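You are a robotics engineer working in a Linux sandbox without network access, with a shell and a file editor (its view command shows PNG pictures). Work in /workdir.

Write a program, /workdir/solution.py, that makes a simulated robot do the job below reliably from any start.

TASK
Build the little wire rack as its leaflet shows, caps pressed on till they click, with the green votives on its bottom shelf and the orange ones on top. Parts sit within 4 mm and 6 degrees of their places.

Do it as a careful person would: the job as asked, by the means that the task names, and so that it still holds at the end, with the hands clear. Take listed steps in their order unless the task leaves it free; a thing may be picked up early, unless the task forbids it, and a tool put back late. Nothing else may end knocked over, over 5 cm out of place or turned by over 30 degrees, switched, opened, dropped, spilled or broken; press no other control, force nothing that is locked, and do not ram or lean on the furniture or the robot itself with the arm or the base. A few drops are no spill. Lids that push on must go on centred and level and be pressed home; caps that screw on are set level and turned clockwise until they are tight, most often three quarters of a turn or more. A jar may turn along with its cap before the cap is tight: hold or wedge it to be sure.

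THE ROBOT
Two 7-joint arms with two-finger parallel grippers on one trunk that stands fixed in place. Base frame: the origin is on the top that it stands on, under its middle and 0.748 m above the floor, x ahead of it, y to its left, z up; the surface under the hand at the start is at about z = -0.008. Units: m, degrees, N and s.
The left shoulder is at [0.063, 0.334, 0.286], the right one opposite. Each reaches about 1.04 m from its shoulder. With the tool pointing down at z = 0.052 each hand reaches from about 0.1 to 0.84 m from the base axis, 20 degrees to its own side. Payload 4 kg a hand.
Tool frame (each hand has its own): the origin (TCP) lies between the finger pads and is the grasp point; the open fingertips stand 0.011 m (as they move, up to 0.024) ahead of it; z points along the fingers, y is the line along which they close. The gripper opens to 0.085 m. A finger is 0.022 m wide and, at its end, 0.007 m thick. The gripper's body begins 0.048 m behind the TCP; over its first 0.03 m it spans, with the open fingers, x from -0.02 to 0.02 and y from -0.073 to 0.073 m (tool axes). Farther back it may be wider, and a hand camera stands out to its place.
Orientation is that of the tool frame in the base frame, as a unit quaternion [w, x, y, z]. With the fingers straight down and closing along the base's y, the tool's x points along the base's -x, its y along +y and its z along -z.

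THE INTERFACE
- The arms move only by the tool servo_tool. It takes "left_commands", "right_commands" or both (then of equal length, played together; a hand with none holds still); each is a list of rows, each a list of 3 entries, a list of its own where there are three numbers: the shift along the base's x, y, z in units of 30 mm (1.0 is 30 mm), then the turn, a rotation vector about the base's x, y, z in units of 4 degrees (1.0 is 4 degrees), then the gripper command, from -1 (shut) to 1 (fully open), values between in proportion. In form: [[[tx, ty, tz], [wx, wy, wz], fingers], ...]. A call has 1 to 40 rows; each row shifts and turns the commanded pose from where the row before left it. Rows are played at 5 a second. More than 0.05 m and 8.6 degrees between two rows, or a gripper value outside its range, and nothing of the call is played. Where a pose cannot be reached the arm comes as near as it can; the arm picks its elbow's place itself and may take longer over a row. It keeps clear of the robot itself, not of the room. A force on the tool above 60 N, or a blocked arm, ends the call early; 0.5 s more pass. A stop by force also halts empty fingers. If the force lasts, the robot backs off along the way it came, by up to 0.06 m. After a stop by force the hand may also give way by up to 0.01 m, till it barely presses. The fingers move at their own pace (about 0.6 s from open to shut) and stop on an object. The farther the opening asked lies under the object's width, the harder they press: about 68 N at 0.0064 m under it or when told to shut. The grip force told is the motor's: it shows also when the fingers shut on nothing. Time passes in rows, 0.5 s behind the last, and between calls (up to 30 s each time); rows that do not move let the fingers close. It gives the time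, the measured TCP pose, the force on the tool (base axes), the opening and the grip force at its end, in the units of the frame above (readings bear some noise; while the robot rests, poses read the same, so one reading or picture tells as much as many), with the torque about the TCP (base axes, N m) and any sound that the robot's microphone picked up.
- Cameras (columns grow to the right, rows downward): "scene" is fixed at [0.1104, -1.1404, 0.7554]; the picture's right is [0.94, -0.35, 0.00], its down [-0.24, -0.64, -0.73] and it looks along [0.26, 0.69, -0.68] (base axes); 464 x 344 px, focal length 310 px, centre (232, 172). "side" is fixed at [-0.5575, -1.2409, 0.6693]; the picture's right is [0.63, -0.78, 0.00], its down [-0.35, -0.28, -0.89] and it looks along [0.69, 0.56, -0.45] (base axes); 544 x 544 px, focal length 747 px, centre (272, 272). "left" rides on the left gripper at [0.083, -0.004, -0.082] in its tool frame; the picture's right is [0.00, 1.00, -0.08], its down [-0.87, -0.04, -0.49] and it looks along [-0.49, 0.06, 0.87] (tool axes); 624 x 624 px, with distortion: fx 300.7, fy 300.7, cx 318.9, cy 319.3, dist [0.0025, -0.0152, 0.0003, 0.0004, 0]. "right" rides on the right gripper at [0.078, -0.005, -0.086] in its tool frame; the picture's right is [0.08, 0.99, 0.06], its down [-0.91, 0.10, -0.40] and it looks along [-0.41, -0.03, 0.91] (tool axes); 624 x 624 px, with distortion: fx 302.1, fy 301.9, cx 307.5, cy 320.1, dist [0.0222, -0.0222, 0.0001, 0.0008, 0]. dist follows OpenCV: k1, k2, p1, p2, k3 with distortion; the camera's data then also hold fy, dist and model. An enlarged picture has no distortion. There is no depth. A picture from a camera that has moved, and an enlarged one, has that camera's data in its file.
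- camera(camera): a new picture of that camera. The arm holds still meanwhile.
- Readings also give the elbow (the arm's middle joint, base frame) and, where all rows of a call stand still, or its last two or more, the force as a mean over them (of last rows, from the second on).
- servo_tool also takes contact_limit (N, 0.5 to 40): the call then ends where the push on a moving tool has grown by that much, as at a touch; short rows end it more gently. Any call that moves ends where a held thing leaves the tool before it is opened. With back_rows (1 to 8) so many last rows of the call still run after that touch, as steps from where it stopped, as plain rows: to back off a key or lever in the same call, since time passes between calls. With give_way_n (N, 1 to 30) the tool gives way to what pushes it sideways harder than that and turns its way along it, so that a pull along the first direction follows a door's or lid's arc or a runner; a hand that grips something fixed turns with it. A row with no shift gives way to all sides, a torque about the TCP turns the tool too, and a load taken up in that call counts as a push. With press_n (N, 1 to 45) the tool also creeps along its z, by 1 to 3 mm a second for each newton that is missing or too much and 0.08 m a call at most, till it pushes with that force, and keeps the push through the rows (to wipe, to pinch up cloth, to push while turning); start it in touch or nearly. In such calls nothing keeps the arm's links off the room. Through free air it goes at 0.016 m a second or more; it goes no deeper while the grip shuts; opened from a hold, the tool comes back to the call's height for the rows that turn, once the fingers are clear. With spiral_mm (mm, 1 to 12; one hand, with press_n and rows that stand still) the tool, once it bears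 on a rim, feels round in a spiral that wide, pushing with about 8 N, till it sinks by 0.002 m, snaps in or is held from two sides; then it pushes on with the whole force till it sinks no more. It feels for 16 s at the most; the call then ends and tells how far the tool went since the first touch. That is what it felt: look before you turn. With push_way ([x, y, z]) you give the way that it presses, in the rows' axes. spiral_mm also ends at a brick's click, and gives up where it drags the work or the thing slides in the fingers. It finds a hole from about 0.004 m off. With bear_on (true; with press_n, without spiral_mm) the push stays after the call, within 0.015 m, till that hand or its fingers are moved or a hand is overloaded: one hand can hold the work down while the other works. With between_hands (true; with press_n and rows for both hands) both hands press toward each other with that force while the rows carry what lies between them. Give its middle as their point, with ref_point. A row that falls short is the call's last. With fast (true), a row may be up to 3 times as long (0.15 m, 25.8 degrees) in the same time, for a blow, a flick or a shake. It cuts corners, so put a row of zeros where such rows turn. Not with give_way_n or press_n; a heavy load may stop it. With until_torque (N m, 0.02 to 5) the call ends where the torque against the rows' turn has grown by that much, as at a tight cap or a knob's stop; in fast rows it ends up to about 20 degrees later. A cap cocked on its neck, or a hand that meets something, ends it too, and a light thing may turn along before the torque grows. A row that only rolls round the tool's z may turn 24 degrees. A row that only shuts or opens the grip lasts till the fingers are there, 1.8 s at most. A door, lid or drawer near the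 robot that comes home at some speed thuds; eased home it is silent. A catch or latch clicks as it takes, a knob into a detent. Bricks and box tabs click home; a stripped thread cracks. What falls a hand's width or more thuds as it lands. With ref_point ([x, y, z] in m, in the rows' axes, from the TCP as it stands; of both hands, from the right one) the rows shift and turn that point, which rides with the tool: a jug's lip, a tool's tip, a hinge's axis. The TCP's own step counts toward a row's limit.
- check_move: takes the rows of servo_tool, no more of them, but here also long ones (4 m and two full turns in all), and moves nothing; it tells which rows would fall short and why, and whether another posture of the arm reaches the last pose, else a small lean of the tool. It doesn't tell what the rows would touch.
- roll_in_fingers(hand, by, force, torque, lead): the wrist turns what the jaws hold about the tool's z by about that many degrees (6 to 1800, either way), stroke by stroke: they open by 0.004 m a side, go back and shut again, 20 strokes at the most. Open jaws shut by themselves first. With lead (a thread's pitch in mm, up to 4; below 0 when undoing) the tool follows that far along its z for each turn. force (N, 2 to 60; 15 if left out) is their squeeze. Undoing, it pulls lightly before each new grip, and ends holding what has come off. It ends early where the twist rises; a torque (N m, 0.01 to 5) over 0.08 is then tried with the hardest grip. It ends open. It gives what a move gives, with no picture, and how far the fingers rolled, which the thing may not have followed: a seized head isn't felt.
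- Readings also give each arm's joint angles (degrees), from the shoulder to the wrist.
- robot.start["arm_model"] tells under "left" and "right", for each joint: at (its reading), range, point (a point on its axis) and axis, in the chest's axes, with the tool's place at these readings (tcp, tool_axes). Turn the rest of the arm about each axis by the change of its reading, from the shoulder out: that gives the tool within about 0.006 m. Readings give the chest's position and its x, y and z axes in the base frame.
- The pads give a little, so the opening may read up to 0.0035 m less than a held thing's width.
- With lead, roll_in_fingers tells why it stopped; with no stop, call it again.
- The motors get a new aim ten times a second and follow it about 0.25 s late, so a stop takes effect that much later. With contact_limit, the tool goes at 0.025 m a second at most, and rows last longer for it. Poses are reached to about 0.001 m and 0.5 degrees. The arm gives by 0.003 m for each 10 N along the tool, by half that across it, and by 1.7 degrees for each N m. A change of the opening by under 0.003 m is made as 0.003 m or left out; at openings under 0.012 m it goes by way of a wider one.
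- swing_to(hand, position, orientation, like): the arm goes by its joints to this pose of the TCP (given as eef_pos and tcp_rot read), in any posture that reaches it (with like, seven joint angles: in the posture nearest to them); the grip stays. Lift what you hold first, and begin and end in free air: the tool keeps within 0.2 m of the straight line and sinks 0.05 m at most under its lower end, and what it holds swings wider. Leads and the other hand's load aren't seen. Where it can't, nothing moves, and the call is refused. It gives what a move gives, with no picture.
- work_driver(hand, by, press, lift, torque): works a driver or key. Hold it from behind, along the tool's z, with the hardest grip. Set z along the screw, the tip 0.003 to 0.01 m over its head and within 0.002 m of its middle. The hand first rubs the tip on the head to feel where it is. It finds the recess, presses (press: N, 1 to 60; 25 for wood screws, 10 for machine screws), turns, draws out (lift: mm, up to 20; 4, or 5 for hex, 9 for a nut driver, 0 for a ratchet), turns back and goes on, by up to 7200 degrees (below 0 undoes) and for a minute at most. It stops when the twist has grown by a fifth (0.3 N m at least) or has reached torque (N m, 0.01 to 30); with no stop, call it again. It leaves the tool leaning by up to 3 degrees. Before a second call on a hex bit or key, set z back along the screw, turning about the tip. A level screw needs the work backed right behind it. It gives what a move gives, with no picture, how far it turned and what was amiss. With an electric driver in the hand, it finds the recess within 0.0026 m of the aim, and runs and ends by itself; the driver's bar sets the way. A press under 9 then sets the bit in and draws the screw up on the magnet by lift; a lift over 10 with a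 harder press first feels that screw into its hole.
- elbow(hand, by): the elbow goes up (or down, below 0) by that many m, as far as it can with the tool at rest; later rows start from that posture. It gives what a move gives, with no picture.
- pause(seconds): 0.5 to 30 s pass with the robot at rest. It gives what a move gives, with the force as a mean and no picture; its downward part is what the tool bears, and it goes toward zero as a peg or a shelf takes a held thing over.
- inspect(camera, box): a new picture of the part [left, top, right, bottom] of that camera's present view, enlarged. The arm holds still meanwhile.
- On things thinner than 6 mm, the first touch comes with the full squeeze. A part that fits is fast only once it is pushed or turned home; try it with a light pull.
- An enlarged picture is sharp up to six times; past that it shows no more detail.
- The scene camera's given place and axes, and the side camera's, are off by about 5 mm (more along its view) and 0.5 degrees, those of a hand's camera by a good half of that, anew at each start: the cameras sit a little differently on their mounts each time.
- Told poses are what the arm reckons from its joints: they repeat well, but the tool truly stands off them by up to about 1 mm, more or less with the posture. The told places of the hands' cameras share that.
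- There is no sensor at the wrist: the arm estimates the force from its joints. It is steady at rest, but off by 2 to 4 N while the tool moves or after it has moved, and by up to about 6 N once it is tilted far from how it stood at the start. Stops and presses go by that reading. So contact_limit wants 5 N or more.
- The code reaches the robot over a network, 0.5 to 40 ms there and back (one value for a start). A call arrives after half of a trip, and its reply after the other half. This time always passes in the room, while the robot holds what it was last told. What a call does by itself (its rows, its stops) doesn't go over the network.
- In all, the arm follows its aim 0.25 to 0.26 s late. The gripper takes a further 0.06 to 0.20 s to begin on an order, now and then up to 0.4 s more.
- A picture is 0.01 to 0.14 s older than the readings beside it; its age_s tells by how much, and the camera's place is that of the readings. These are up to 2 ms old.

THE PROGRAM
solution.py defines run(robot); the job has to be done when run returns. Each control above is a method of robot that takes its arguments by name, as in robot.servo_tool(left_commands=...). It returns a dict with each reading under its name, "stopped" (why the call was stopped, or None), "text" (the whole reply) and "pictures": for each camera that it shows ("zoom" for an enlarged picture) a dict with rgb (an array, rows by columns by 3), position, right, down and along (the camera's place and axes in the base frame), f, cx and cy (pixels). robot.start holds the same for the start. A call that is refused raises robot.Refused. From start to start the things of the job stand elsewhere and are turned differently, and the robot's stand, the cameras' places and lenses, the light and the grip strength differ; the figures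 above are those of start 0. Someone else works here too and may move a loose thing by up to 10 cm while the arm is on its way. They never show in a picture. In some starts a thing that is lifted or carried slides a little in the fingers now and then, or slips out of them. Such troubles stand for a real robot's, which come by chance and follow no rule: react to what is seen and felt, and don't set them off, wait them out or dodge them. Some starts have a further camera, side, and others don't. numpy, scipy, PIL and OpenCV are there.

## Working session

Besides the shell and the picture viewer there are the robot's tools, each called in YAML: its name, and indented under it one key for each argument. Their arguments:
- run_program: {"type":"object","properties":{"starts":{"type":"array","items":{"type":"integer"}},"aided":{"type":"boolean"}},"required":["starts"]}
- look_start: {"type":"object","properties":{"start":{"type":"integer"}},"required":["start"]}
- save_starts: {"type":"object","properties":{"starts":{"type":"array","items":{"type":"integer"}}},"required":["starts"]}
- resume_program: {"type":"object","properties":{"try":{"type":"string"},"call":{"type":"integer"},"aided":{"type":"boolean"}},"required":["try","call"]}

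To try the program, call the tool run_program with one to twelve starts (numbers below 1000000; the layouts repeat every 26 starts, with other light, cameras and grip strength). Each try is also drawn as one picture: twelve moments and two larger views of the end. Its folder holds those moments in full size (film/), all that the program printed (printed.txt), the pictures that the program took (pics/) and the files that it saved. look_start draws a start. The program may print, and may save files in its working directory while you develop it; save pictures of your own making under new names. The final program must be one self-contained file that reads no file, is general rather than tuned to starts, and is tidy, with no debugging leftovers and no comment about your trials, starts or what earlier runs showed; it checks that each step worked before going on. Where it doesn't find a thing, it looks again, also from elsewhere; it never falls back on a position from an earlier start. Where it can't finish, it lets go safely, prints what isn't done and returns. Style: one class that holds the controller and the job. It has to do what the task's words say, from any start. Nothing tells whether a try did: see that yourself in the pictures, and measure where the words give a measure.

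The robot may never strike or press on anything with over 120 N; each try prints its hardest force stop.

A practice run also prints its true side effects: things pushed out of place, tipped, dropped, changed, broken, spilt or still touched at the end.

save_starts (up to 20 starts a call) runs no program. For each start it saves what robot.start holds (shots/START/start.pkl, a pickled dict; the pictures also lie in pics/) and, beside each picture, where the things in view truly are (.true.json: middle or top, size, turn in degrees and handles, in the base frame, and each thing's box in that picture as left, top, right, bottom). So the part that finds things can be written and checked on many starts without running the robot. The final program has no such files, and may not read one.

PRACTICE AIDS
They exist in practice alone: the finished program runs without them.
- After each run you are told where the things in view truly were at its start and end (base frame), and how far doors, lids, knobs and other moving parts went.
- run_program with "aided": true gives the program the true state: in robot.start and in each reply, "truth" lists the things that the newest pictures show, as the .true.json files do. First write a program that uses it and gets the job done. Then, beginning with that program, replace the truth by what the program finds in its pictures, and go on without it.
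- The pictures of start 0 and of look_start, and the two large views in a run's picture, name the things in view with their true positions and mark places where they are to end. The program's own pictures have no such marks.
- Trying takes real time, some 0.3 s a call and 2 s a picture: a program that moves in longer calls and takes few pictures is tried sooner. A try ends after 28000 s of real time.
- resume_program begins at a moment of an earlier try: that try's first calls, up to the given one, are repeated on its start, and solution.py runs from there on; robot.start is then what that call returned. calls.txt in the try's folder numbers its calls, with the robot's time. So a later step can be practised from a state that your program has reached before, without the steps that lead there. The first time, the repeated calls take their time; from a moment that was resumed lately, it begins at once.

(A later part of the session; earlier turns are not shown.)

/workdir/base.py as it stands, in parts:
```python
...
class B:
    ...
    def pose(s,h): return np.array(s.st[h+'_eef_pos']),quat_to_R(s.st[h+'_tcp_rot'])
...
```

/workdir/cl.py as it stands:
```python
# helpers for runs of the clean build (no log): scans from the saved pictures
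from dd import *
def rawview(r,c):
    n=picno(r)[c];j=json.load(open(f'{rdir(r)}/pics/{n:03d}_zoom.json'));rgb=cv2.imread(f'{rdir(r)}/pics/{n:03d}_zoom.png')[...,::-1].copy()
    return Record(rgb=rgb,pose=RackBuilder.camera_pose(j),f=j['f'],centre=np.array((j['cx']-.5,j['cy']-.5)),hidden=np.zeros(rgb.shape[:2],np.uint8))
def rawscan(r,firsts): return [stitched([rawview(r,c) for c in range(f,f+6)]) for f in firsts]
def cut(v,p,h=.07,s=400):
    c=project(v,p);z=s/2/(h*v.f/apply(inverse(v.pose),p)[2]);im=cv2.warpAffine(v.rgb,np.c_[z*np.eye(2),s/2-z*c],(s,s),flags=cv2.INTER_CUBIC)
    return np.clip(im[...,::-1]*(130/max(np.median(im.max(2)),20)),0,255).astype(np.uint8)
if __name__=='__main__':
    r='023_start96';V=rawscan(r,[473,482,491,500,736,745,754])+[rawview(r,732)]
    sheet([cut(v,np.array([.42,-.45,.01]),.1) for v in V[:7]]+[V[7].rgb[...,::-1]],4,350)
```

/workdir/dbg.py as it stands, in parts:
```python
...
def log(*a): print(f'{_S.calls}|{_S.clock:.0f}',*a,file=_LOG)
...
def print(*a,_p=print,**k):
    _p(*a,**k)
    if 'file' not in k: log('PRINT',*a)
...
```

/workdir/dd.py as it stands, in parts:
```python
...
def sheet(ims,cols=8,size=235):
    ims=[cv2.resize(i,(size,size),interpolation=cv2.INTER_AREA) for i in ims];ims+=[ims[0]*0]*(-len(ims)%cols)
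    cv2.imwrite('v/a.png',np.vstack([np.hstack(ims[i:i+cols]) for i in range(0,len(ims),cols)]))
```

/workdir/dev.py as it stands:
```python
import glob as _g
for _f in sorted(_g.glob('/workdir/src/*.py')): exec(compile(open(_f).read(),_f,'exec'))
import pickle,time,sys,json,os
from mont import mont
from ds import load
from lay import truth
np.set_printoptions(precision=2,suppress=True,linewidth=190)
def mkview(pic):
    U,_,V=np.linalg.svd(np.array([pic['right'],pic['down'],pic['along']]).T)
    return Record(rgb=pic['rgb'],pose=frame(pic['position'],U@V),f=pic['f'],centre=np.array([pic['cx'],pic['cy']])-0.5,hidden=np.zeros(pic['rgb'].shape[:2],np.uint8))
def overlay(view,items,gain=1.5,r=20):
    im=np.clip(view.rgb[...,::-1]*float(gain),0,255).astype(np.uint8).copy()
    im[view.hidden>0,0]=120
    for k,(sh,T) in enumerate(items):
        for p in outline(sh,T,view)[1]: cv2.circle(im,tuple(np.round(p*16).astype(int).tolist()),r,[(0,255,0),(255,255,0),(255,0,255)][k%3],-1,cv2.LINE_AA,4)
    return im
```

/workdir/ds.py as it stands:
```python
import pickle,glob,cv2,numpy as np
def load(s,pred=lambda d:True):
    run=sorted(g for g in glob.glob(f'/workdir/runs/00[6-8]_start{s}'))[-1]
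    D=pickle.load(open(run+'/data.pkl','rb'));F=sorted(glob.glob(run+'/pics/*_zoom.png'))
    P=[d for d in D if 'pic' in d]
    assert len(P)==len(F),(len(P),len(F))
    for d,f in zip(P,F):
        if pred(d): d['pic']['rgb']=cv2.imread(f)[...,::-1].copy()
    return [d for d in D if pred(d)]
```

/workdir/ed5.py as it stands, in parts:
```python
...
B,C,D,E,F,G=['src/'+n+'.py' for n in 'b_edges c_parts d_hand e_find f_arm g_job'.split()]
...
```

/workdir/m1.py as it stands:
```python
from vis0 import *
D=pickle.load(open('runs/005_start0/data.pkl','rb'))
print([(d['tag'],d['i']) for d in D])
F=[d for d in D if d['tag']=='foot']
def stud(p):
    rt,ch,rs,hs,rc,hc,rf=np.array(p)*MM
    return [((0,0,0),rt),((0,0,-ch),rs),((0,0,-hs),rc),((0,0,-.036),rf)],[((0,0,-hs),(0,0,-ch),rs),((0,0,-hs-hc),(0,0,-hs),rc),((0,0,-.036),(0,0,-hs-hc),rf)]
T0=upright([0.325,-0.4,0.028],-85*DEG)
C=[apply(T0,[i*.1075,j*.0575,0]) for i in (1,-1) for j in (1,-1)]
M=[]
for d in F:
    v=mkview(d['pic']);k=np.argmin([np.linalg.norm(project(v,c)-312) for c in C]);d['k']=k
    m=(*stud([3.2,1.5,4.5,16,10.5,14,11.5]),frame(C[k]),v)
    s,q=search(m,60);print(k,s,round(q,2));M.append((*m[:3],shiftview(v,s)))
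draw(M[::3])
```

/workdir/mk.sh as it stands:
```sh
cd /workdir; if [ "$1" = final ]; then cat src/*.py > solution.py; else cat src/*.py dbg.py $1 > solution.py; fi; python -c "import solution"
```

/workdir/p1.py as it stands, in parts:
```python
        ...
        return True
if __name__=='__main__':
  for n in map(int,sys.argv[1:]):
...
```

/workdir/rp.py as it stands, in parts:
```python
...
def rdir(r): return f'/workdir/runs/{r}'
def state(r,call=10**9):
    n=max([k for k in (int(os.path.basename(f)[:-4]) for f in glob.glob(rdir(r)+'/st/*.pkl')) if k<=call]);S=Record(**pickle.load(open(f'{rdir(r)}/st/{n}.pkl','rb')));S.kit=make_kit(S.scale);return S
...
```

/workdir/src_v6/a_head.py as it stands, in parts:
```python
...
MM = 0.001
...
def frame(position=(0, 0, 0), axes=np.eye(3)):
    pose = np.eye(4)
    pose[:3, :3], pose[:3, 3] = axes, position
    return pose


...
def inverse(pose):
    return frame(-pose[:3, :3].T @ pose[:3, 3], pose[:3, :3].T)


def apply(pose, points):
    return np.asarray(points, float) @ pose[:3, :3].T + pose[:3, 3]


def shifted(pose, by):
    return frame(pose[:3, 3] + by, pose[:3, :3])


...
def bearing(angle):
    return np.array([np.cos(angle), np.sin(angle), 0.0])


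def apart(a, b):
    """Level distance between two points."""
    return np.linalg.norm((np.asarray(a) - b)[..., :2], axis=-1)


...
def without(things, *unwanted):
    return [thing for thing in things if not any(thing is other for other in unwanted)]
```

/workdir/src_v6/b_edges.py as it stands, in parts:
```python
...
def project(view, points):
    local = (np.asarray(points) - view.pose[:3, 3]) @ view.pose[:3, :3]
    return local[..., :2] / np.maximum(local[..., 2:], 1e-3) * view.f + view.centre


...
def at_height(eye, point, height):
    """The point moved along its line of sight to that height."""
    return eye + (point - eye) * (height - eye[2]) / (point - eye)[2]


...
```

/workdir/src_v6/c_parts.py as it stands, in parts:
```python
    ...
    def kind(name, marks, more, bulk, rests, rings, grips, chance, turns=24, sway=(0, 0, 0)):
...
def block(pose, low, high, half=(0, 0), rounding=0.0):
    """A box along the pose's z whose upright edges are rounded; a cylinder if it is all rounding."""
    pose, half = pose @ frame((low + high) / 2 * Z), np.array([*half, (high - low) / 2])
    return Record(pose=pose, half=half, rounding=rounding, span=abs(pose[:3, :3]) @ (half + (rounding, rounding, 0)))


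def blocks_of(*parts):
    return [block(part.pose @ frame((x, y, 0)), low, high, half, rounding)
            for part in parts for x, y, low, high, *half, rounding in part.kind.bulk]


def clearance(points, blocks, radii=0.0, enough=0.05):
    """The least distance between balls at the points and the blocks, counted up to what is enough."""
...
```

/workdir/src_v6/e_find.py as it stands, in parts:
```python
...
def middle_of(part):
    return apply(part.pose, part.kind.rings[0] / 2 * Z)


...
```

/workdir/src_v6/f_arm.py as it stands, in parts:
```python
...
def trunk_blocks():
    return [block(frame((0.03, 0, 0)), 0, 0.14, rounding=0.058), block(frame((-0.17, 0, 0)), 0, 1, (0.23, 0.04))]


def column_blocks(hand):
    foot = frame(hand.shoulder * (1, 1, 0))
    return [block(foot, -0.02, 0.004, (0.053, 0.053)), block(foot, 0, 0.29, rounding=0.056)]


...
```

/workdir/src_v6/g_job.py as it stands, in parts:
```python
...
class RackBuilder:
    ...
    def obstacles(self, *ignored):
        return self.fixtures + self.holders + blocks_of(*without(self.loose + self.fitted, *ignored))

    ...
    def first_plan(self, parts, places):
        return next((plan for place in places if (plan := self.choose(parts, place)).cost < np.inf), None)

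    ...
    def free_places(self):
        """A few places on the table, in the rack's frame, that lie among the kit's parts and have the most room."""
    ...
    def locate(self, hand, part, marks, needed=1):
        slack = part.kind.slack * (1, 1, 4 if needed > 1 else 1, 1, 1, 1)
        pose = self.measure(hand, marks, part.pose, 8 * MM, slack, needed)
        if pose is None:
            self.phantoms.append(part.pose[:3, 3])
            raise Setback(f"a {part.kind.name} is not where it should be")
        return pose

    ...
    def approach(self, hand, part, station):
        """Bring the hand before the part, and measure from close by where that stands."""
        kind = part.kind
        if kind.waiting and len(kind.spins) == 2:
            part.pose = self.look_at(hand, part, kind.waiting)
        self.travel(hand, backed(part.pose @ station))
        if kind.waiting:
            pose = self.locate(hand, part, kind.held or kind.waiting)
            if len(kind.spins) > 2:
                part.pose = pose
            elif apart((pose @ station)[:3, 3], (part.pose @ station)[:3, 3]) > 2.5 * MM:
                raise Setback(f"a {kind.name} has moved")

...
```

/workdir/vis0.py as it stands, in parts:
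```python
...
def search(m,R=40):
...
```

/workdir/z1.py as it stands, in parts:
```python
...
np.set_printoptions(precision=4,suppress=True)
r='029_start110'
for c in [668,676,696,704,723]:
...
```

View /workdir/v/a.png

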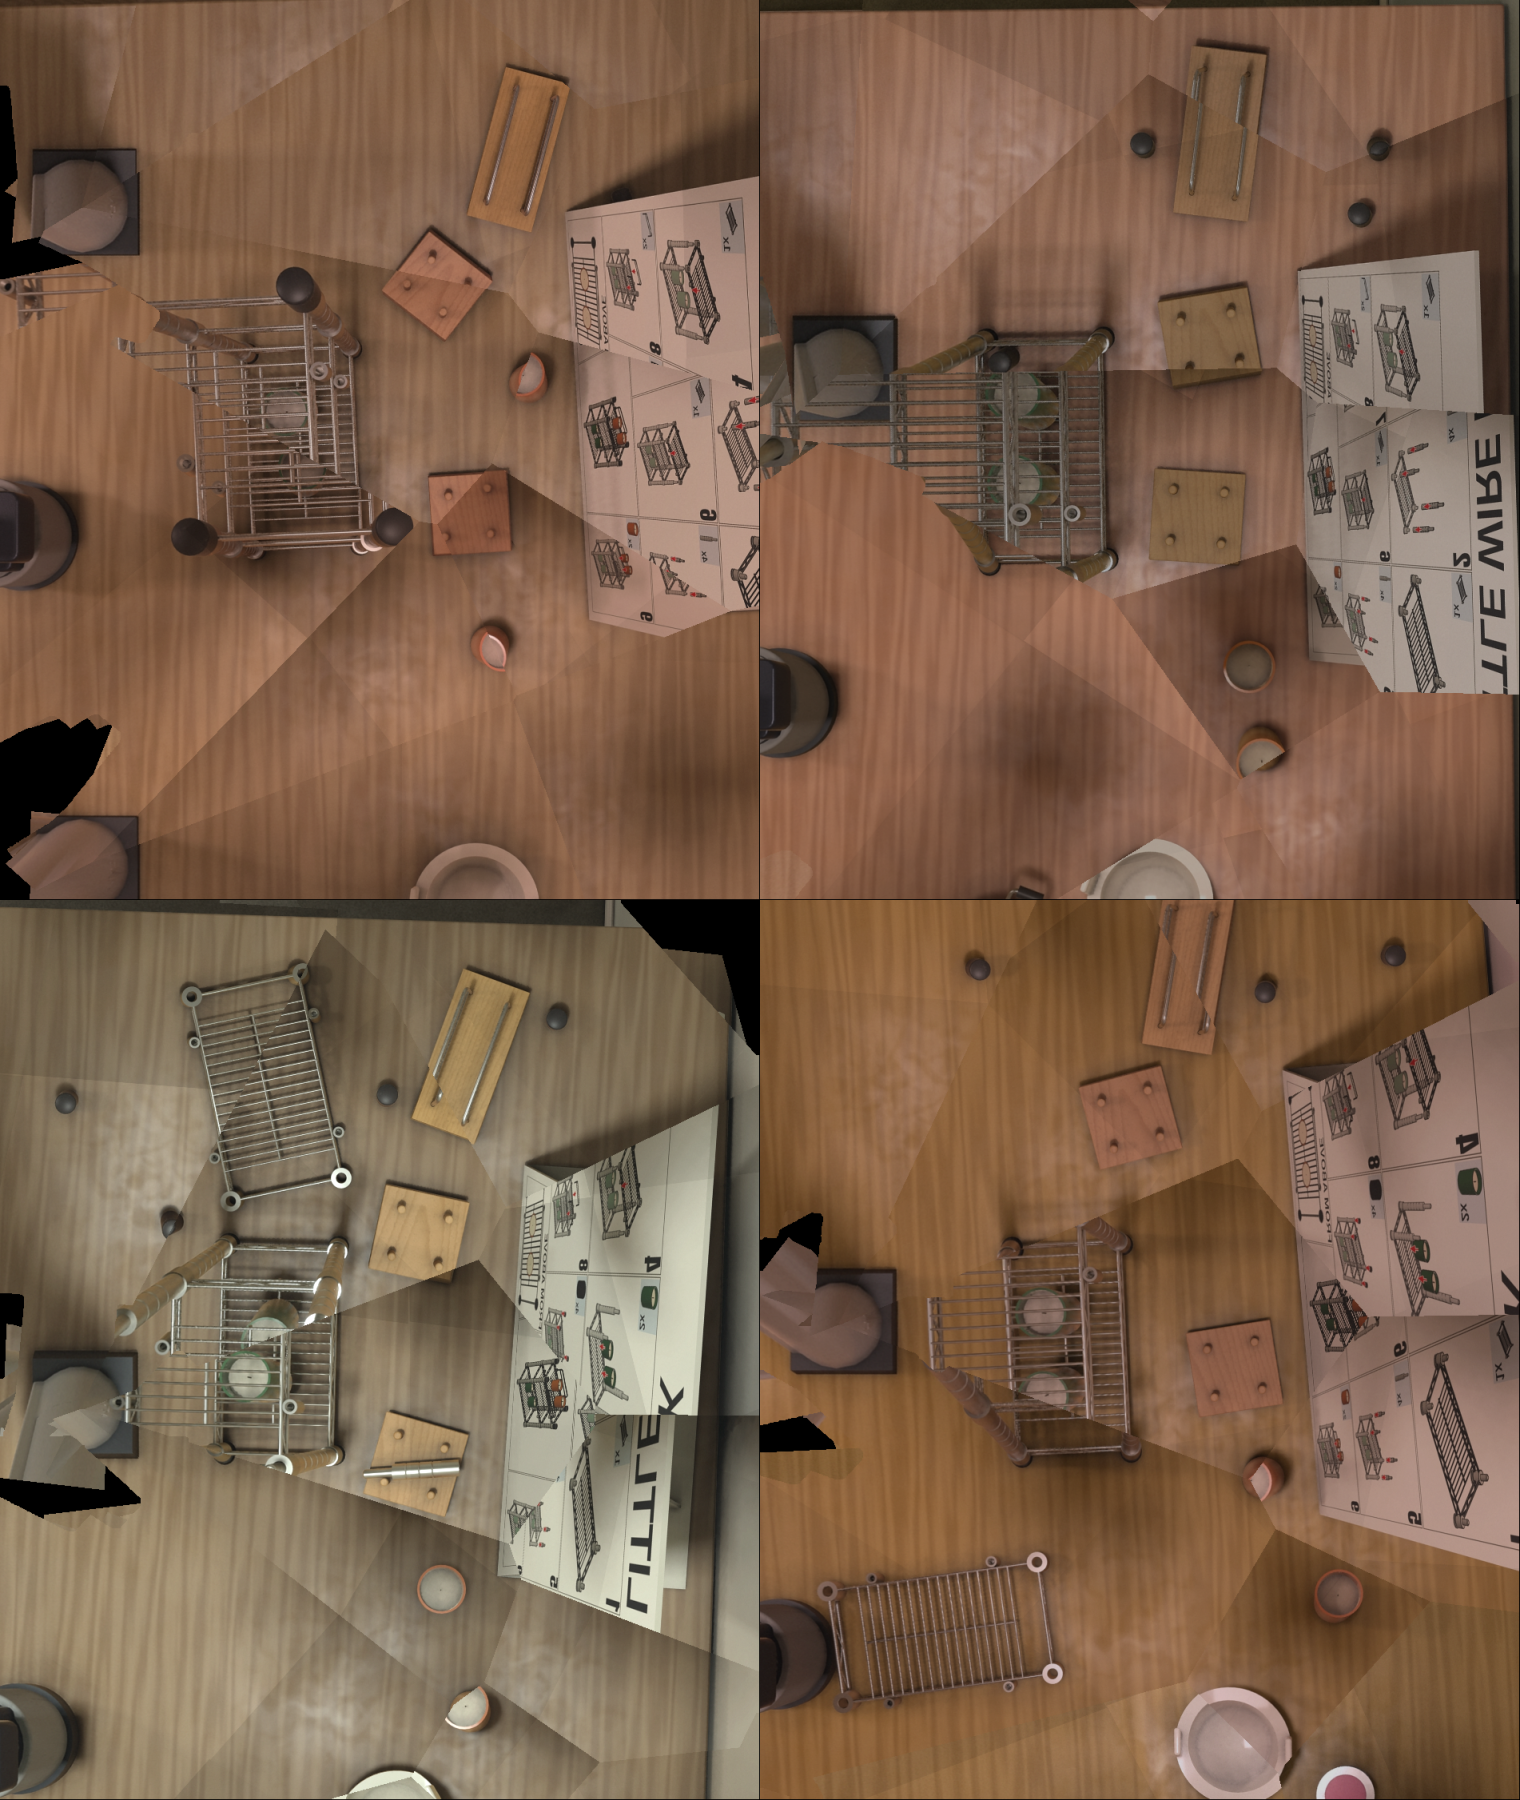

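```bash
cd /workdir; cat > z6.py <<'E'
from rp import *
for f in sorted(glob.glob('runs/0[23][0-3]*/log.txt')):
    r=f.split('/')[1];L=open(f).read().split('\n');fresh=True
    for i,l in enumerate(L):
        if m:=re.search(r'^(\d+).* PLAN (.*) (right|left) \[(.*?)\]',l): c0,name,p=int(m[1]),m[2],np.array(m[4].replace('-',' -').split(),float)
        if 'CARRY True' in l: fresh=True
        if 'Setback' in l:
            if fresh and ('not where' in l or 'no hold' in l or 'has moved' in l):
                c=next((int(x.split('|')[0]) for x in L[i:] if ' PLAN ' in x),None)
                if c is None: continue
                try: A,B=state(r,c0),state(r,c)
                except Exception as e: continue
                new=[q for q in B.loose if q.kind.name==name and min(apart(q.pose[:3,3],a.pose[:3,3]) for a in A.loose)>.01]
                for q in new:
                    pts=apply(q.pose,q.kind.whole.at)
                    print(r,name,p[:2].round(),(q.pose[:2,3]/MM-p[:2]).round(),'gaps fix %.0f hold %.0f parts %.0f'%tuple(clearance(pts,b,enough=.2)/MM for b in(B.fixtures,B.holders,blocks_of(*without(B.loose+B.fitted,q)))))
            fresh=False
E
python z6.py; grep "PLAN\|CAND short\|no hold" runs/033_start106/log.txt | grep -v PRINT | tail -22 | head -9 | cut -c1-130
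```

```text
020_start52 votive [491. -91.] [ 95. -15.] gaps fix 45 hold 200 parts 118
020_start55 votive [ 435. -276.] [40. 18.] gaps fix 22 hold 29 parts 61
020_start56 votive [ 461. -142.] [42. 77.] gaps fix 107 hold 200 parts 55
020_start63 votive [393. 399.] [ 40. -45.] gaps fix 139 hold 200 parts 55
021_start64 votive [ 381. -375.] [-8. 56.] gaps fix 188 hold 48 parts 52
021_start67 votive [ 159. -184.] [-65. -20.] gaps fix 135 hold 200 parts 70
022_start73 votive [583.  -9.] [-13.  71.] gaps fix 110 hold 158 parts 183
022_start73 cap [341. -84.] [-10.   2.] gaps fix 200 hold 109 parts 57
022_start76 votive [481.   8.] [ 0. 52.] gaps fix 27 hold 8 parts 28
022_start77 votive [ 479. -170.] [10. 50.] gaps fix 66 hold 133 parts 43
022_start79 cap [ 420. -714.] [28. 67.] gaps fix 139 hold 17 parts 37
022_start80 votive [476. -82.] [ 61. -39.] gaps fix 8 hold 129 parts 78
033_start103 votive [ 280. -324.] [-56.  28.] gaps fix 200 hold 130 parts 20
033_start104 cap [ 385. -614.] [  2. -20.] gaps fix 161 hold 81 parts 102
033_start106 short post [ 323. -510.] [47. 22.] gaps fix 107 hold -5 parts 21
033_start107 votive [ 432. -277.] [ 26. -15.] gaps fix 35 hold 12 parts 25
033_start99 votive [583. -10.] [ 4. 63.] gaps fix 100 hold 154 parts 180
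961|1186 PLAN short post right [ 398.9 -245.5    3.9] cost 0.2 tilt 0 0 part 0 0 
981|1219 PLAN short post left [ 438.7 -274.2   11.5] cost 6.6 tilt 14 15 part 89 90 ASIDE
990|1241 !! pick the fingers got no hold on a short post
1037|1283 CAND short post 1 near [('-14', 306, -445, 50, 'up'), ('-17', 527, -471, 50, 'up'), ('-20', 289, -318, 50, 'up')] cpu 57
1037|1283 PLAN short post right [ 438.6 -272.7    6.5] cost 10.5 tilt 19 15 part 86 90 ASIDE
1047|1329 !! pick the fingers got no hold on a short post
1085|1349 CAND short post 1 near [('-11', 298, -271, 50, 'up'), ('-15', 630, -467, 50, 'up'), ('-18', 318, -419, 50, 'up')] cpu 60
1092|1384 PLAN short post right [ 370.0 -487.8    3.8] cost 0.1 tilt 0 0 part 0 0 
1215|1500 CAND short post 1 all [('-9', 305, 332, 50, 'up'), ('-12', 145, -547, 50, 'up'), ('-14', 627, -294, 50, 'up')] cpu 771
```

```bash
cd /workdir && sed -n '/^def resting/,$p' src/e_find.py | sed -n 1,175p
```

```text
def resting(kind, ground, axes):
    """The pose of a fallen part that lies with its middle over a point of the ground."""
    return frame(ground - axes @ kind.middle * (1, 1, 0) - (kind.sparse.at @ axes[2]).min() * Z, axes)


def guesses_near(view, kind, ground, tilts):
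    """The poses of a fallen part on a cell of the ground that look likeliest in one view, each with its match."""
    per_metre = view.f / apply(inverse(view.pose), ground + 0.02 * Z)[2]
    pixel, half = project(view, ground + 0.02 * Z), (CELL + 1.6 * kind.size) * per_metre
    window, found = crop(view, pixel - half, pixel + half, int(min(kind.size / 28, MM) * per_metre + 0.5) or 1), []
    window.field, window.per_metre = cv2.blur(edge_field(window.tone), (3, 3)), per_metre * window.f / view.f
    for axes in tumbled(kind, tilts):
        pose = resting(kind, ground, axes)
        for match, guess in best_shifts(window, kind.sparse, pose, 0.65 * CELL, 1):
            middle = at_height(view.pose[:3, 3], apply(guess, kind.middle), apply(pose, kind.middle)[2])
            if kind.name != "cap" or looks_black(view, middle):
                found.append((match, frame(middle - axes @ kind.middle, axes)))
    return sorted(found, key=lambda guess: -guess[0])[:16]


def confirm(views, kind, pose, propped):
    """Fit a guess from the first view to all the views, as it lies or propped up on something; gives the part."""
    middle = apply(pose, kind.middle)
    way = views[0].pose[:3, 3] - middle
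    rough = [window for view in views if (window := window_on(view, kind.sparse, pose, 0.025, min(kind.size / 28, MM)))]
    pose = max((shifted(pose, way * higher * MM / way[2]) for higher in range(0, 1 + 36 * propped, 2)),
               key=lambda pose: edge_match(kind.sparse, pose, rough))
    slack = np.array([5 * MM, 5 * MM, 5 * MM * propped, 10 * DEG * propped, 10 * DEG * propped, 10 * DEG])
    pivot = inverse(pose) @ frame(apply(pose, kind.middle))
    pose = fit_edges(kind.sparse, pose, rough, slack, (3, 3, 2, 1.2), pivot)
    fine = [window for view in views if (window := window_on(view, kind.whole, pose, 3 * MM))]
    pose = fit_edges(kind.whole, pose, fine, slack, (2, 1.2), pivot)
    matches = sorted([edge_match(kind.whole, pose, [window]) for window in fine] + [0.15])
    possible = (apply(pose, kind.middle)[2] > middle[2] - 2 * MM
                and (kind.name != "cap" or all(looks_black(view, apply(pose, kind.middle)) for view in views[:2])))
    return Record(kind=kind, pose=pose, match=np.mean(matches[-2:]) * possible - 0.04 * propped)


def seek(views, kind, area, height, tilts):
    """Fallen parts of a kind in the area, on ground of that height and at about one of these tilts."""
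    if "post" in kind.name:
        guesses = [ends for view in views for ends in post_guesses(view, kind, area, height + 0.015)]
        return list(paired_posts(guesses, kind, height))
    cells = []
    for x, y in itertools.product(np.arange(*area[::2], CELL), np.arange(*area[1::2], CELL)):
        ground = np.array([x + CELL / 2, y + CELL / 2, height])
        for view in best_views(views, ground)[:1]:
            if guesses := guesses_near(view, kind, ground, tilts):
                cells.append((view, guesses))
    return [confirm([view] + without(best_views(views, apply(pose, kind.middle)), view)[:2], kind, pose, propped)
            for view, guesses in sorted(cells, key=lambda cell: -cell[1][0][0])[:20]
            for match, pose in guesses if match > 0.75 * guesses[0][0] for propped in (False, True)]


def saturated(contrast, floor):
    return contrast ** 2 / (contrast ** 2 + floor ** 2)


def post_signs(tone, seen):
    """What tells a post that lies along the rows of a map: steps and dark lines across it, and streaks along it."""
    band = cv2.blur(tone, (1, 9))
    steps = saturated(cv2.morphologyEx(band, cv2.MORPH_GRADIENT, np.ones((1, 3))), 0.07)
    lines = cv2.dilate(saturated(cv2.morphologyEx(band, cv2.MORPH_BLACKHAT, np.ones((1, 5))), 0.05), np.ones((1, 3)))
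    streaks = cv2.blur(saturated(cv2.Sobel(cv2.blur(tone, (11, 1)), -1, 0, 1), 0.4), (1, 15))
    return cv2.merge([sign * seen for sign in (steps, lines, streaks)])


def post_pattern(length, half):
    """The weights of these signs along a post of that length (mm) whose tip is half pixels from its middle."""
    z = (ALONG / half + 1) * length / 2
    to_end, to_groove = (abs(z[:, None] - marks).min(1) for marks in ((0, length - PIN, length), grooves(length)))
    on = (z > 0) & (z < length)
    ends, lines, smooth, past, on = (part / part.sum() for part in (
        to_end < 1, to_groove < 0.9, on & (to_end > 2.5) & (to_groove > 2.5), ~on & (to_end < 12), on))
    return np.c_[0.25 * ends - 0.5 * smooth, 0.3 * lines, 0.35 * on - 0.15 * past].ravel()


def post_guesses(view, kind, area, height):
    """Lying posts as one view shows them on a level plane: sightings of the heel and the tip of each."""
    if not (flat := laid_flat(view, area, height, slant=0.85)):
        return []
    (rows, columns), rgb, seen = flat
    tone, size, guesses = np.log(rgb.mean(2, np.float32) + 16), int(np.hypot(*seen.shape)) + 80, []
    halves = np.outer((1, -1), np.arange(0.82, 1.15, 0.02)).ravel() * kind.size / GRAIN
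    patterns = np.float32([post_pattern(kind.length, half) for half in halves])
    for degrees in range(0, 180, 2):
        warp = cv2.getRotationMatrix2D((0, 0), degrees, 1)
        warp[:, 2] = (size - warp[:, :2] @ seen.shape[::-1]) / 2
        signs = post_signs(*(cv2.warpAffine(image, warp, (size, size)) for image in (tone, seen)))
        rough = cv2.blur(cv2.transform(signs, np.array([(-1.0, 2.0, 1.0)])), (int(kind.length), 1))
        v, u = 2 * np.array(np.divmod(np.argsort(rough[::2, ::2], axis=None)[-1500:], (size + 1) // 2))
        u, v = np.r_[u, u + 1], np.r_[v, v]
        scores = sample(signs, np.c_[u, v][:, None] + np.outer(ALONG, (1, 0))).reshape(len(v), -1) @ patterns.T
        _, match, _, (pattern, best) = cv2.minMaxLoc(scores)
        ends = (u[best], v[best]) + np.outer((-1, 1), (halves[pattern], 0))
        ends = area[:2] + ((ends - warp[:, 2]) @ warp[:, :2] + (columns.start, rows.start)) * GRAIN
        guesses.append([Record(point=np.append(end, height), eye=view.pose[:3, 3], match=match) for end in ends])
    return [ends for ends in sorted(guesses, key=lambda ends: -ends[0].match)[:20] if ends[0].match > 0.35]


def paired_posts(guesses, kind, ground):
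    """The lying posts on which guesses from several views agree. What these show is a post's upper side."""
    pairs = []
    for a, b in itertools.combinations(guesses, 2):
        ends, gaps = zip(*map(meeting, a, b))
        misfit = max(*gaps, abs(np.linalg.norm(ends[1] - ends[0]) - 2 * kind.size))
        if apart(a[0].eye, b[0].eye) > 0.08 and misfit < 4 * MM:
            pairs.append(((a[0].match + b[0].match) / 2, np.array(ends)))
    for match, ends in pairs:
        alike = [other for score, other in pairs if score > 0.8 * match and apart(other, ends).max() < 7 * MM]
        heel, tip = np.mean(alike, axis=0)
        middle, way, radius = (heel + tip) / 2 - 5 * MM * Z, tip - heel, kind.rings[1]
        if middle[2] < ground + radius + 3.5 * MM:
            middle[2], way[2] = ground + radius, 0
        axes = unit([np.cross(Z, way), np.cross(way, np.cross(Z, way)), way]).T
        yield Record(kind=kind, pose=frame(middle - axes @ kind.middle, axes), match=match)


def gauge(views, area, table):
    """The kit's scale and the table's height, from collars that show in more than one view."""
    shelf = make_kit(1.0)["shelf"]
    collar, sightings, height = Record(shape=shelf.marks[0].shape, offset=np.zeros(3)), [], table + COLLAR * MM
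    for view in views:
        around = view.pose[[0, 1, 0, 1], 3] + (-0.4, -0.4, 0.4, 0.4)
        for pixel in peaks(ring_map(level_edges([view], around, height), (10 * MM, 5.45 * MM)), 6, 12):
            seen = sight(view, collar, frame(np.append(around[:2] + pixel * GRAIN, height)), 2 * MM)
            seen = seen and sight(view, collar, seen.pose, MM)
            if seen and seen.match > 0.5:
                sightings.append(seen)
    votes = []
    for a, b in itertools.combinations(sightings, 2):
        base, gap = b.eye - a.eye, (a.point - a.eye) - (b.point - b.eye)
        if np.linalg.norm(base) > 0.08:
            scale = base @ gap / (gap @ gap)
            if abs(scale - 1) < 0.2 and np.linalg.norm(base - scale * gap) < 4 * MM:
                votes.append((scale, a.eye[2] + scale * (a.point[2] - a.eye[2] - COLLAR * MM)))
    return np.median(votes, axis=0) if len(votes) >= 3 else None


def regauge(shelves):
    """The factor by which the scale is off, and the table's height, from the corners of whole shelves."""
    factors, heights = [], []
    for shelf in shelves:
        corners = []
        for mark, group in zip(shelf.kind.marks, shelf.sightings):
            group = [seen for seen in group if seen.match > 0.4 and agrees(seen, shelf.pose, 4 * MM)]
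            if len(group) > 1:
                pose = settle(shelf.pose, group, [5 * MM] * 3 + [0] * 3, noise=0.3 * MM)
                corners.append((apply(pose, mark.offset), mark.offset))
                heights.append(pose[2, 3])
        factors += [apart(a, b) / apart(p, q) for (a, p), (b, q) in itertools.combinations(corners, 2)
                    if apart(p, q) > 0.15]
    return (np.median(factors), np.median(heights)) if factors else None


def seen_from(plane, view):
    return amended(view, pose=inverse(plane) @ view.pose)


def printed_points(views, area):
    """Points of print that two views share, on boards that lean back from the robot."""
    plane, extent = frame(0.6 * X, rot(-90 * DEG * Z) @ LEANING), np.array([-area[3], -0.15, -area[1], 0.4])
    sift, shots, points = cv2.SIFT_create(1200, contrastThreshold=0.015), [], [np.zeros((0, 3))]
    for view in views:
        if view.pose[0, 3] > 0.4 and (flat := laid_flat(seen_from(plane, view), extent, 0, 1.5 * MM, 3)):
            keys, codes = sift.detectAndCompute(*flat[1:])
            if len(keys) > 10:
                spots = extent[:2] + (cv2.KeyPoint_convert(keys) + (flat[0][1].start, flat[0][0].start)) * 1.5 * MM
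                eye = view.pose[:3, 3]
                shots.append((eye, unit(apply(plane, np.c_[spots, 0 * spots[:, 0]]) - eye), codes))
    for (a, rays_a, codes_a), (b, rays_b, codes_b) in itertools.combinations(shots, 2):
        for best, second in cv2.BFMatcher().knnMatch(codes_a, codes_b, 2):
            if best.distance < 0.8 * second.distance:
                rays = np.c_[rays_a[best.queryIdx], -rays_b[best.trainIdx]]
                lengths = np.linalg.lstsq(rays, b - a, rcond=None)[0]
```

```bash
cd /workdir && grep -B4 "!! pick the fingers" runs/033_start106/log.txt | grep -v swing | sed 's/  */ /g;s/ q \[[^]]*\]//' | cut -c1-100 | awk '/!!/{print p2; print p1; print "--"} {p2=p1;p1=$0}'; cat > z7.py <<'E'
from rp import *
np.set_printoptions(precision=1,suppress=True)
r='033_start106'
for l in open(rdir(r)+'/log.txt'):
    if 'ASIDE' in l and 'post' in l:
        c=int(l.split('|')[0]);S=state(r,c);p=[p for p in S.loose if not p.kind.waiting][0]
        print(c,p.kind.name,'mid',middle_of(p)/MM,'axis',p.pose[:3,2]*57,'%.2f'%p.match,l.split('cost')[1][:18])
E
python z7.py
```

```text
497|519 servo r [ 514.8 -510.2 114.0] F [-0.6 1.7 0.3] w 28.8 0.2 
498|520 servo r [ 514.8 -510.2 114.0] F [-0.6 1.7 0.3] w 0.0 71.3 
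--
915|1122 servo r [ 361.3 -247.1 72.6] F [0.4 2.5 0.1] w 22.4 0.1 
916|1125 servo r [ 360.8 -256.2 40.2] F [0.5 1.5 0.7] w 22.4 0.0 * {'stopped': 'touch'}
--
989|1238 servo l [ 407.1 -271.9 68.8] F [ 0.5 -0.6 -1.6] w 28.8 0.1 
990|1241 servo l [ 416.0 -276.5 37.6] F [ 0.1 -1.3 -0.5] w 28.8 0.8 * {'stopped': 'touch'}
--
1046|1326 servo r [ 381.3 -269.3 69.5] F [0.1 0.0 2.3] w 22.1 0.1 
1047|1329 servo r [ 370.7 -269.2 40.5] F [ 0.9 -1.9 4.3] w 22.1 0.0 * {'stopped': 'touch'}
--
1219|1538 servo l [ 406.0 -271.7 70.2] F [ 0.0 -0.6 0.4] w 28.8 0.0 
1220|1541 servo l [ 414.6 -275.9 37.3] F [-2.8 -0.2 6.0] w 28.8 0.7 
--
1276|1626 servo r [ 380.9 -269.7 69.0] F [-0.3 0.0 1.3] w 21.6 0.1 
1277|1629 servo r [ 371.2 -267.0 38.6] F [0.5 0.6 0.1] w 21.6 0.3 * {'stopped': 'touch'}
--
1429|1778 servo l [ 406.6 -269.5 69.6] F [ 0.9 -1.5 -0.7] w 28.8 0.1 
1430|1781 servo l [ 415.8 -271.0 38.4] F [-0.3 -0.7 0.2] w 28.8 0.1 * {'stopped': 'touch'}
--
1481|1855 servo l [ 410.7 -269.8 69.3] F [ 0.2 -1.6 -2.0] w 28.8 0.0 
1482|1858 servo l [ 416.8 -274.9 37.9] F [ 0.9 -1.2 -1.3] w 28.8 0.0 * {'stopped': 'touch'}
--
489 long post mid [ 517.9 -499.6   68.7] axis [-10.   10.  -55.2] 0.43  3.1 tilt 39 39 pa
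536 long post mid [ 422.9 -497.2    9.1] axis [57.   1.6  0.2] 0.68  9.3 tilt 30 15 pa
590 long post mid [ 129.1 -573.5   -2.5] axis [ -1.2 -57.    0. ] 0.73  7.3 tilt 30 60 pa
911 short post mid [ 407.2 -269.4   14.8] axis [-56.6   6.8  -1.8] 0.54  7.9 tilt 15 0 par
981 short post mid [ 407.4 -272.2   12.2] axis [-56.9   3.6   1.2] 0.68  6.6 tilt 14 15 pa
1037 short post mid [ 407.3 -271.     8.5] axis [-56.8   3.1   3.7] 0.75  10.5 tilt 19 15 p
1215 short post mid [ 407.3 -271.8   11. ] axis [-56.8   4.7   0.6] 0.70  9.8 tilt 14 15 pa
1267 short post mid [ 407.6 -271.3    9.1] axis [-56.8   3.9   3.4] 0.76  11.8 tilt 18 15 p
1425 short post mid [ 407.9 -269.2   11. ] axis [-56.9   3.3   1. ] 0.70  11.8 tilt 14 15 p
1477 short post mid [ 408.  -270.3   10.4] axis [-56.7   4.    3.9] 0.75  14.1 tilt 11 15 p
```

```bash
cd /workdir && cat dev.py | head -12; cat > m1.py <<'E'
# Monte Carlo: move the part that is about to be taken, and see whether a plan is found. usage: m1.py RUNGLOB kind n
from rp import *
from collections import Counter
cv2.setNumThreads(1)
def builder(r,c):
    s=RackBuilder.__new__(RackBuilder);vars(s).update(vars(state(r,c)))
    for p in s.loose+s.fitted: p.kind=s.kit[p.kind.name].fallen if hasattr(p.kind,'sparse') else s.kit[p.kind.name]
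    s.fixtures[:2]=trunk_blocks();return s
def cases(pat,kind,n):
    for f in sorted(glob.glob(f'runs/{pat}*/log.txt')):
        r=f.split('/')[1];R=np.random.default_rng(int(r.split('start')[1]))
        for l in open(f):
            if f' PLAN {kind} ' not in l or 'ASIDE' in l: continue
            c=int(l.split('|')[0]);s=builder(r,c);at=np.array(re.search(r'\[(.*?)\]',l)[1].replace('-',' -').split(),float)*MM
            part=min(s.loose,key=lambda p:apart(p.pose[:3,3],at));step=next(t for t in s.steps if len(t.done)<len(t.places));P=part.pose;k=0
            robot=[block(frame((.03,0,0)),0,.1,rounding=.055)]+[b for h in s.hands for b in column_blocks(h)]
            for _ in range(200):
                part.pose=shifted(P,R.uniform(.03,.1)*bearing(R.uniform(0,7)));pts=apply(part.pose,part.kind.whole.at)
                if clearance(pts,s.obstacles(part)[len(trunk_blocks()):])>8*MM and clearance(pts,robot)>0 and pts[:,0].min()>-.03:
                    yield r,c,s,part,step,step.places[len(step.done)];k+=1
                    if k==n: break
if __name__=='__main__':
    N=Counter()
    for r,c,s,part,step,place in cases(sys.argv[1],sys.argv[2],int(sys.argv[3])):
        ok=bool(s.first_plan([part],[place]));res='ok' if ok else 'aside' if s.first_plan([part],s.free_places()) else 'none';N[res]+=1
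        if not ok:
            pts=apply(part.pose,part.kind.whole.at)
            print(res,r[4:],c,step.colour,(part.pose[:2,3]/MM).round(),'pole %.0f col %.0f leaf %.0f hold %.0f loose %.0f rack %.0f'%tuple(clearance(pts,b,enough=.099)/MM for b in(trunk_blocks(),[b for h in s.hands for b in column_blocks(h)],s.fixtures[len(trunk_blocks()):],s.holders,blocks_of(*without(s.loose,part)),blocks_of(*s.fitted))),flush=True)
    print(sys.argv[2],N)
E
sh mk.sh final; export OMP_NUM_THREADS=1 OPENBLAS_NUM_THREADS=1; (timeout 550 python m1.py '03[23]' votive 4 > m_v.txt 2>&1 &  timeout 550 python m1.py '03[23]' shelf 5 > m_s.txt 2>&1; wait); tail -25 m_v.txt m_s.txt 2>/dev/null || (tail -n 25 m_v.txt; tail -n 25 m_s.txt)
```

```text
import glob as _g
for _f in sorted(_g.glob('/workdir/src/*.py')): exec(compile(open(_f).read(),_f,'exec'))
import pickle,time,sys,json,os
from mont import mont
from ds import load
from lay import truth
np.set_printoptions(precision=2,suppress=True,linewidth=190)
def mkview(pic):
    U,_,V=np.linalg.svd(np.array([pic['right'],pic['down'],pic['along']]).T)
    return Record(rgb=pic['rgb'],pose=frame(pic['position'],U@V),f=pic['f'],centre=np.array([pic['cx'],pic['cy']])-0.5,hidden=np.zeros(pic['rgb'].shape[:2],np.uint8))
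def overlay(view,items,gain=1.5,r=20):
    im=np.clip(view.rgb[...,::-1]*float(gain),0,255).astype(np.uint8).copy()
votive Counter({'ok': 364})
none start100 463 None [ 183. -104.] pole -0 col 99 leaf 99 hold 99 loose 99 rack 9
none start101 772 None [ 158. -134.] pole -1 col 21 leaf 99 hold 99 loose 10 rack 47
shelf Counter({'ok': 269, 'none': 2})
```

```bash
cd /workdir; cat > z8.py <<'E'
from cl import *
ims=[]
for r,cam in(('032_start115','scene'),('032_start117','scene'),('032_start111','scene'),('033_start102','scene'),('029_start110','scene'),('033_start98','scene'),('033_start100','scene'),('032_start121','scene'),('029_start110','side')):
    f=f'{rdir(r)}/pics/000_{cam}'
    if not os.path.exists(f+'.png'): continue
    j=json.load(open(f+'.json'));j['rgb']=cv2.imread(f+'.png')[...,::-1].copy();v=mkview(j);p=np.array([0,0,.07]);c=project(v,p)
    if not(30<c[0]<v.rgb.shape[1]-30 and 30<c[1]<v.rgb.shape[0]-30): continue
    im=cut(v,p,.15).copy();z=200/(.15*v.f/apply(inverse(v.pose),p)[2])
    for cx,col in((0,(0,255,0)),(.03,(0,0,255))):
        for h in(0,.14):
            for a in np.arange(0,6.28,.15): cv2.circle(im,tuple(((project(v,np.array([cx,0,h])+.058*bearing(a))-c)*z+200).astype(int).tolist()),1,col,-1)
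    ims.append(im)
sheet(ims[:4],4,400)
E
python z8.py
```

```text
(no output)
```

View /workdir/v/a.png

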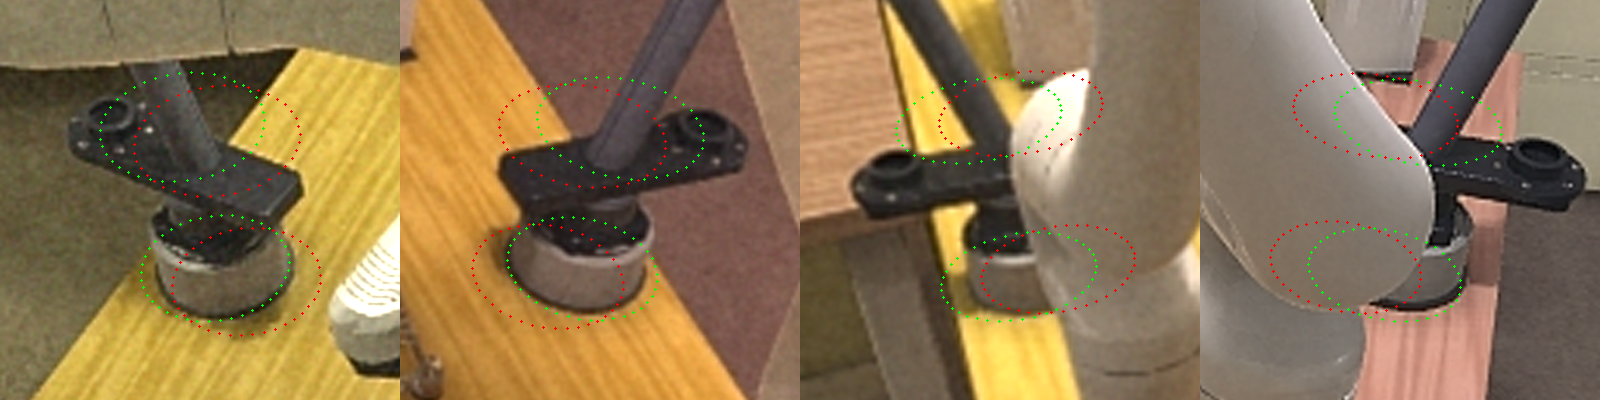

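```bash
cd /workdir && cat > z9.py <<'E'
from cl import *
for r,pts in(('032_start115',[(301,180),(268,220),(266,236)]),('032_start117',[(501,156),(520,185),(521,204)])):
    f=f'{rdir(r)}/pics/000_scene';j=json.load(open(f+'.json'));j['rgb']=cv2.imread(f+'.png');v=mkview(j);p=np.array([0,0,.07]);c=project(v,p);z=200/(.15*v.f/apply(inverse(v.pose),p)[2])
    for q in pts:
        u=(np.array(q)-200)/z+c;d=apply(v.pose,np.r_[(u-v.centre)/v.f,1]);print([(at_height(v.pose[:3,3],d,h)*1000).round() for h in(.07,.085,.1)])
E
python z9.py; grep -n "fixtures" src/*.py | cut -c1-150
```

```text
[array([54., 55., 70.]), array([65., 42., 85.]), array([ 76.,  29., 100.])]
[array([57.,  7., 70.]), array([67., -5., 85.]), array([ 78., -17., 100.])]
[array([65., -7., 70.]), array([ 75., -19.,  85.]), array([ 86., -31., 100.])]
[array([-248.,   23.,   70.]), array([-232.,   37.,   85.]), array([-215.,   51.,  100.])]
[array([-240.,   57.,   70.]), array([-224.,   70.,   85.]), array([-207.,   83.,  100.])]
[array([-227.,   75.,   70.]), array([-211.,   88.,   85.]), array([-194.,  101.,  100.])]
src/g_job.py:30:        self.fixtures, self.holders, self.phantoms = trunk_blocks(), [], []
src/g_job.py:87:        return self.fixtures + self.holders + blocks_of(*without(self.loose + self.fitted, *ignored))
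src/g_job.py:181:            self.fixtures += boards + [block(wall, -1, 1, (1.5, 0.2)) for wall in walls]
src/g_job.py:218:        return clearance(middle[None], self.fixtures) > -5 * MM and (part.kind.waiting or margin(part) > 0)
```

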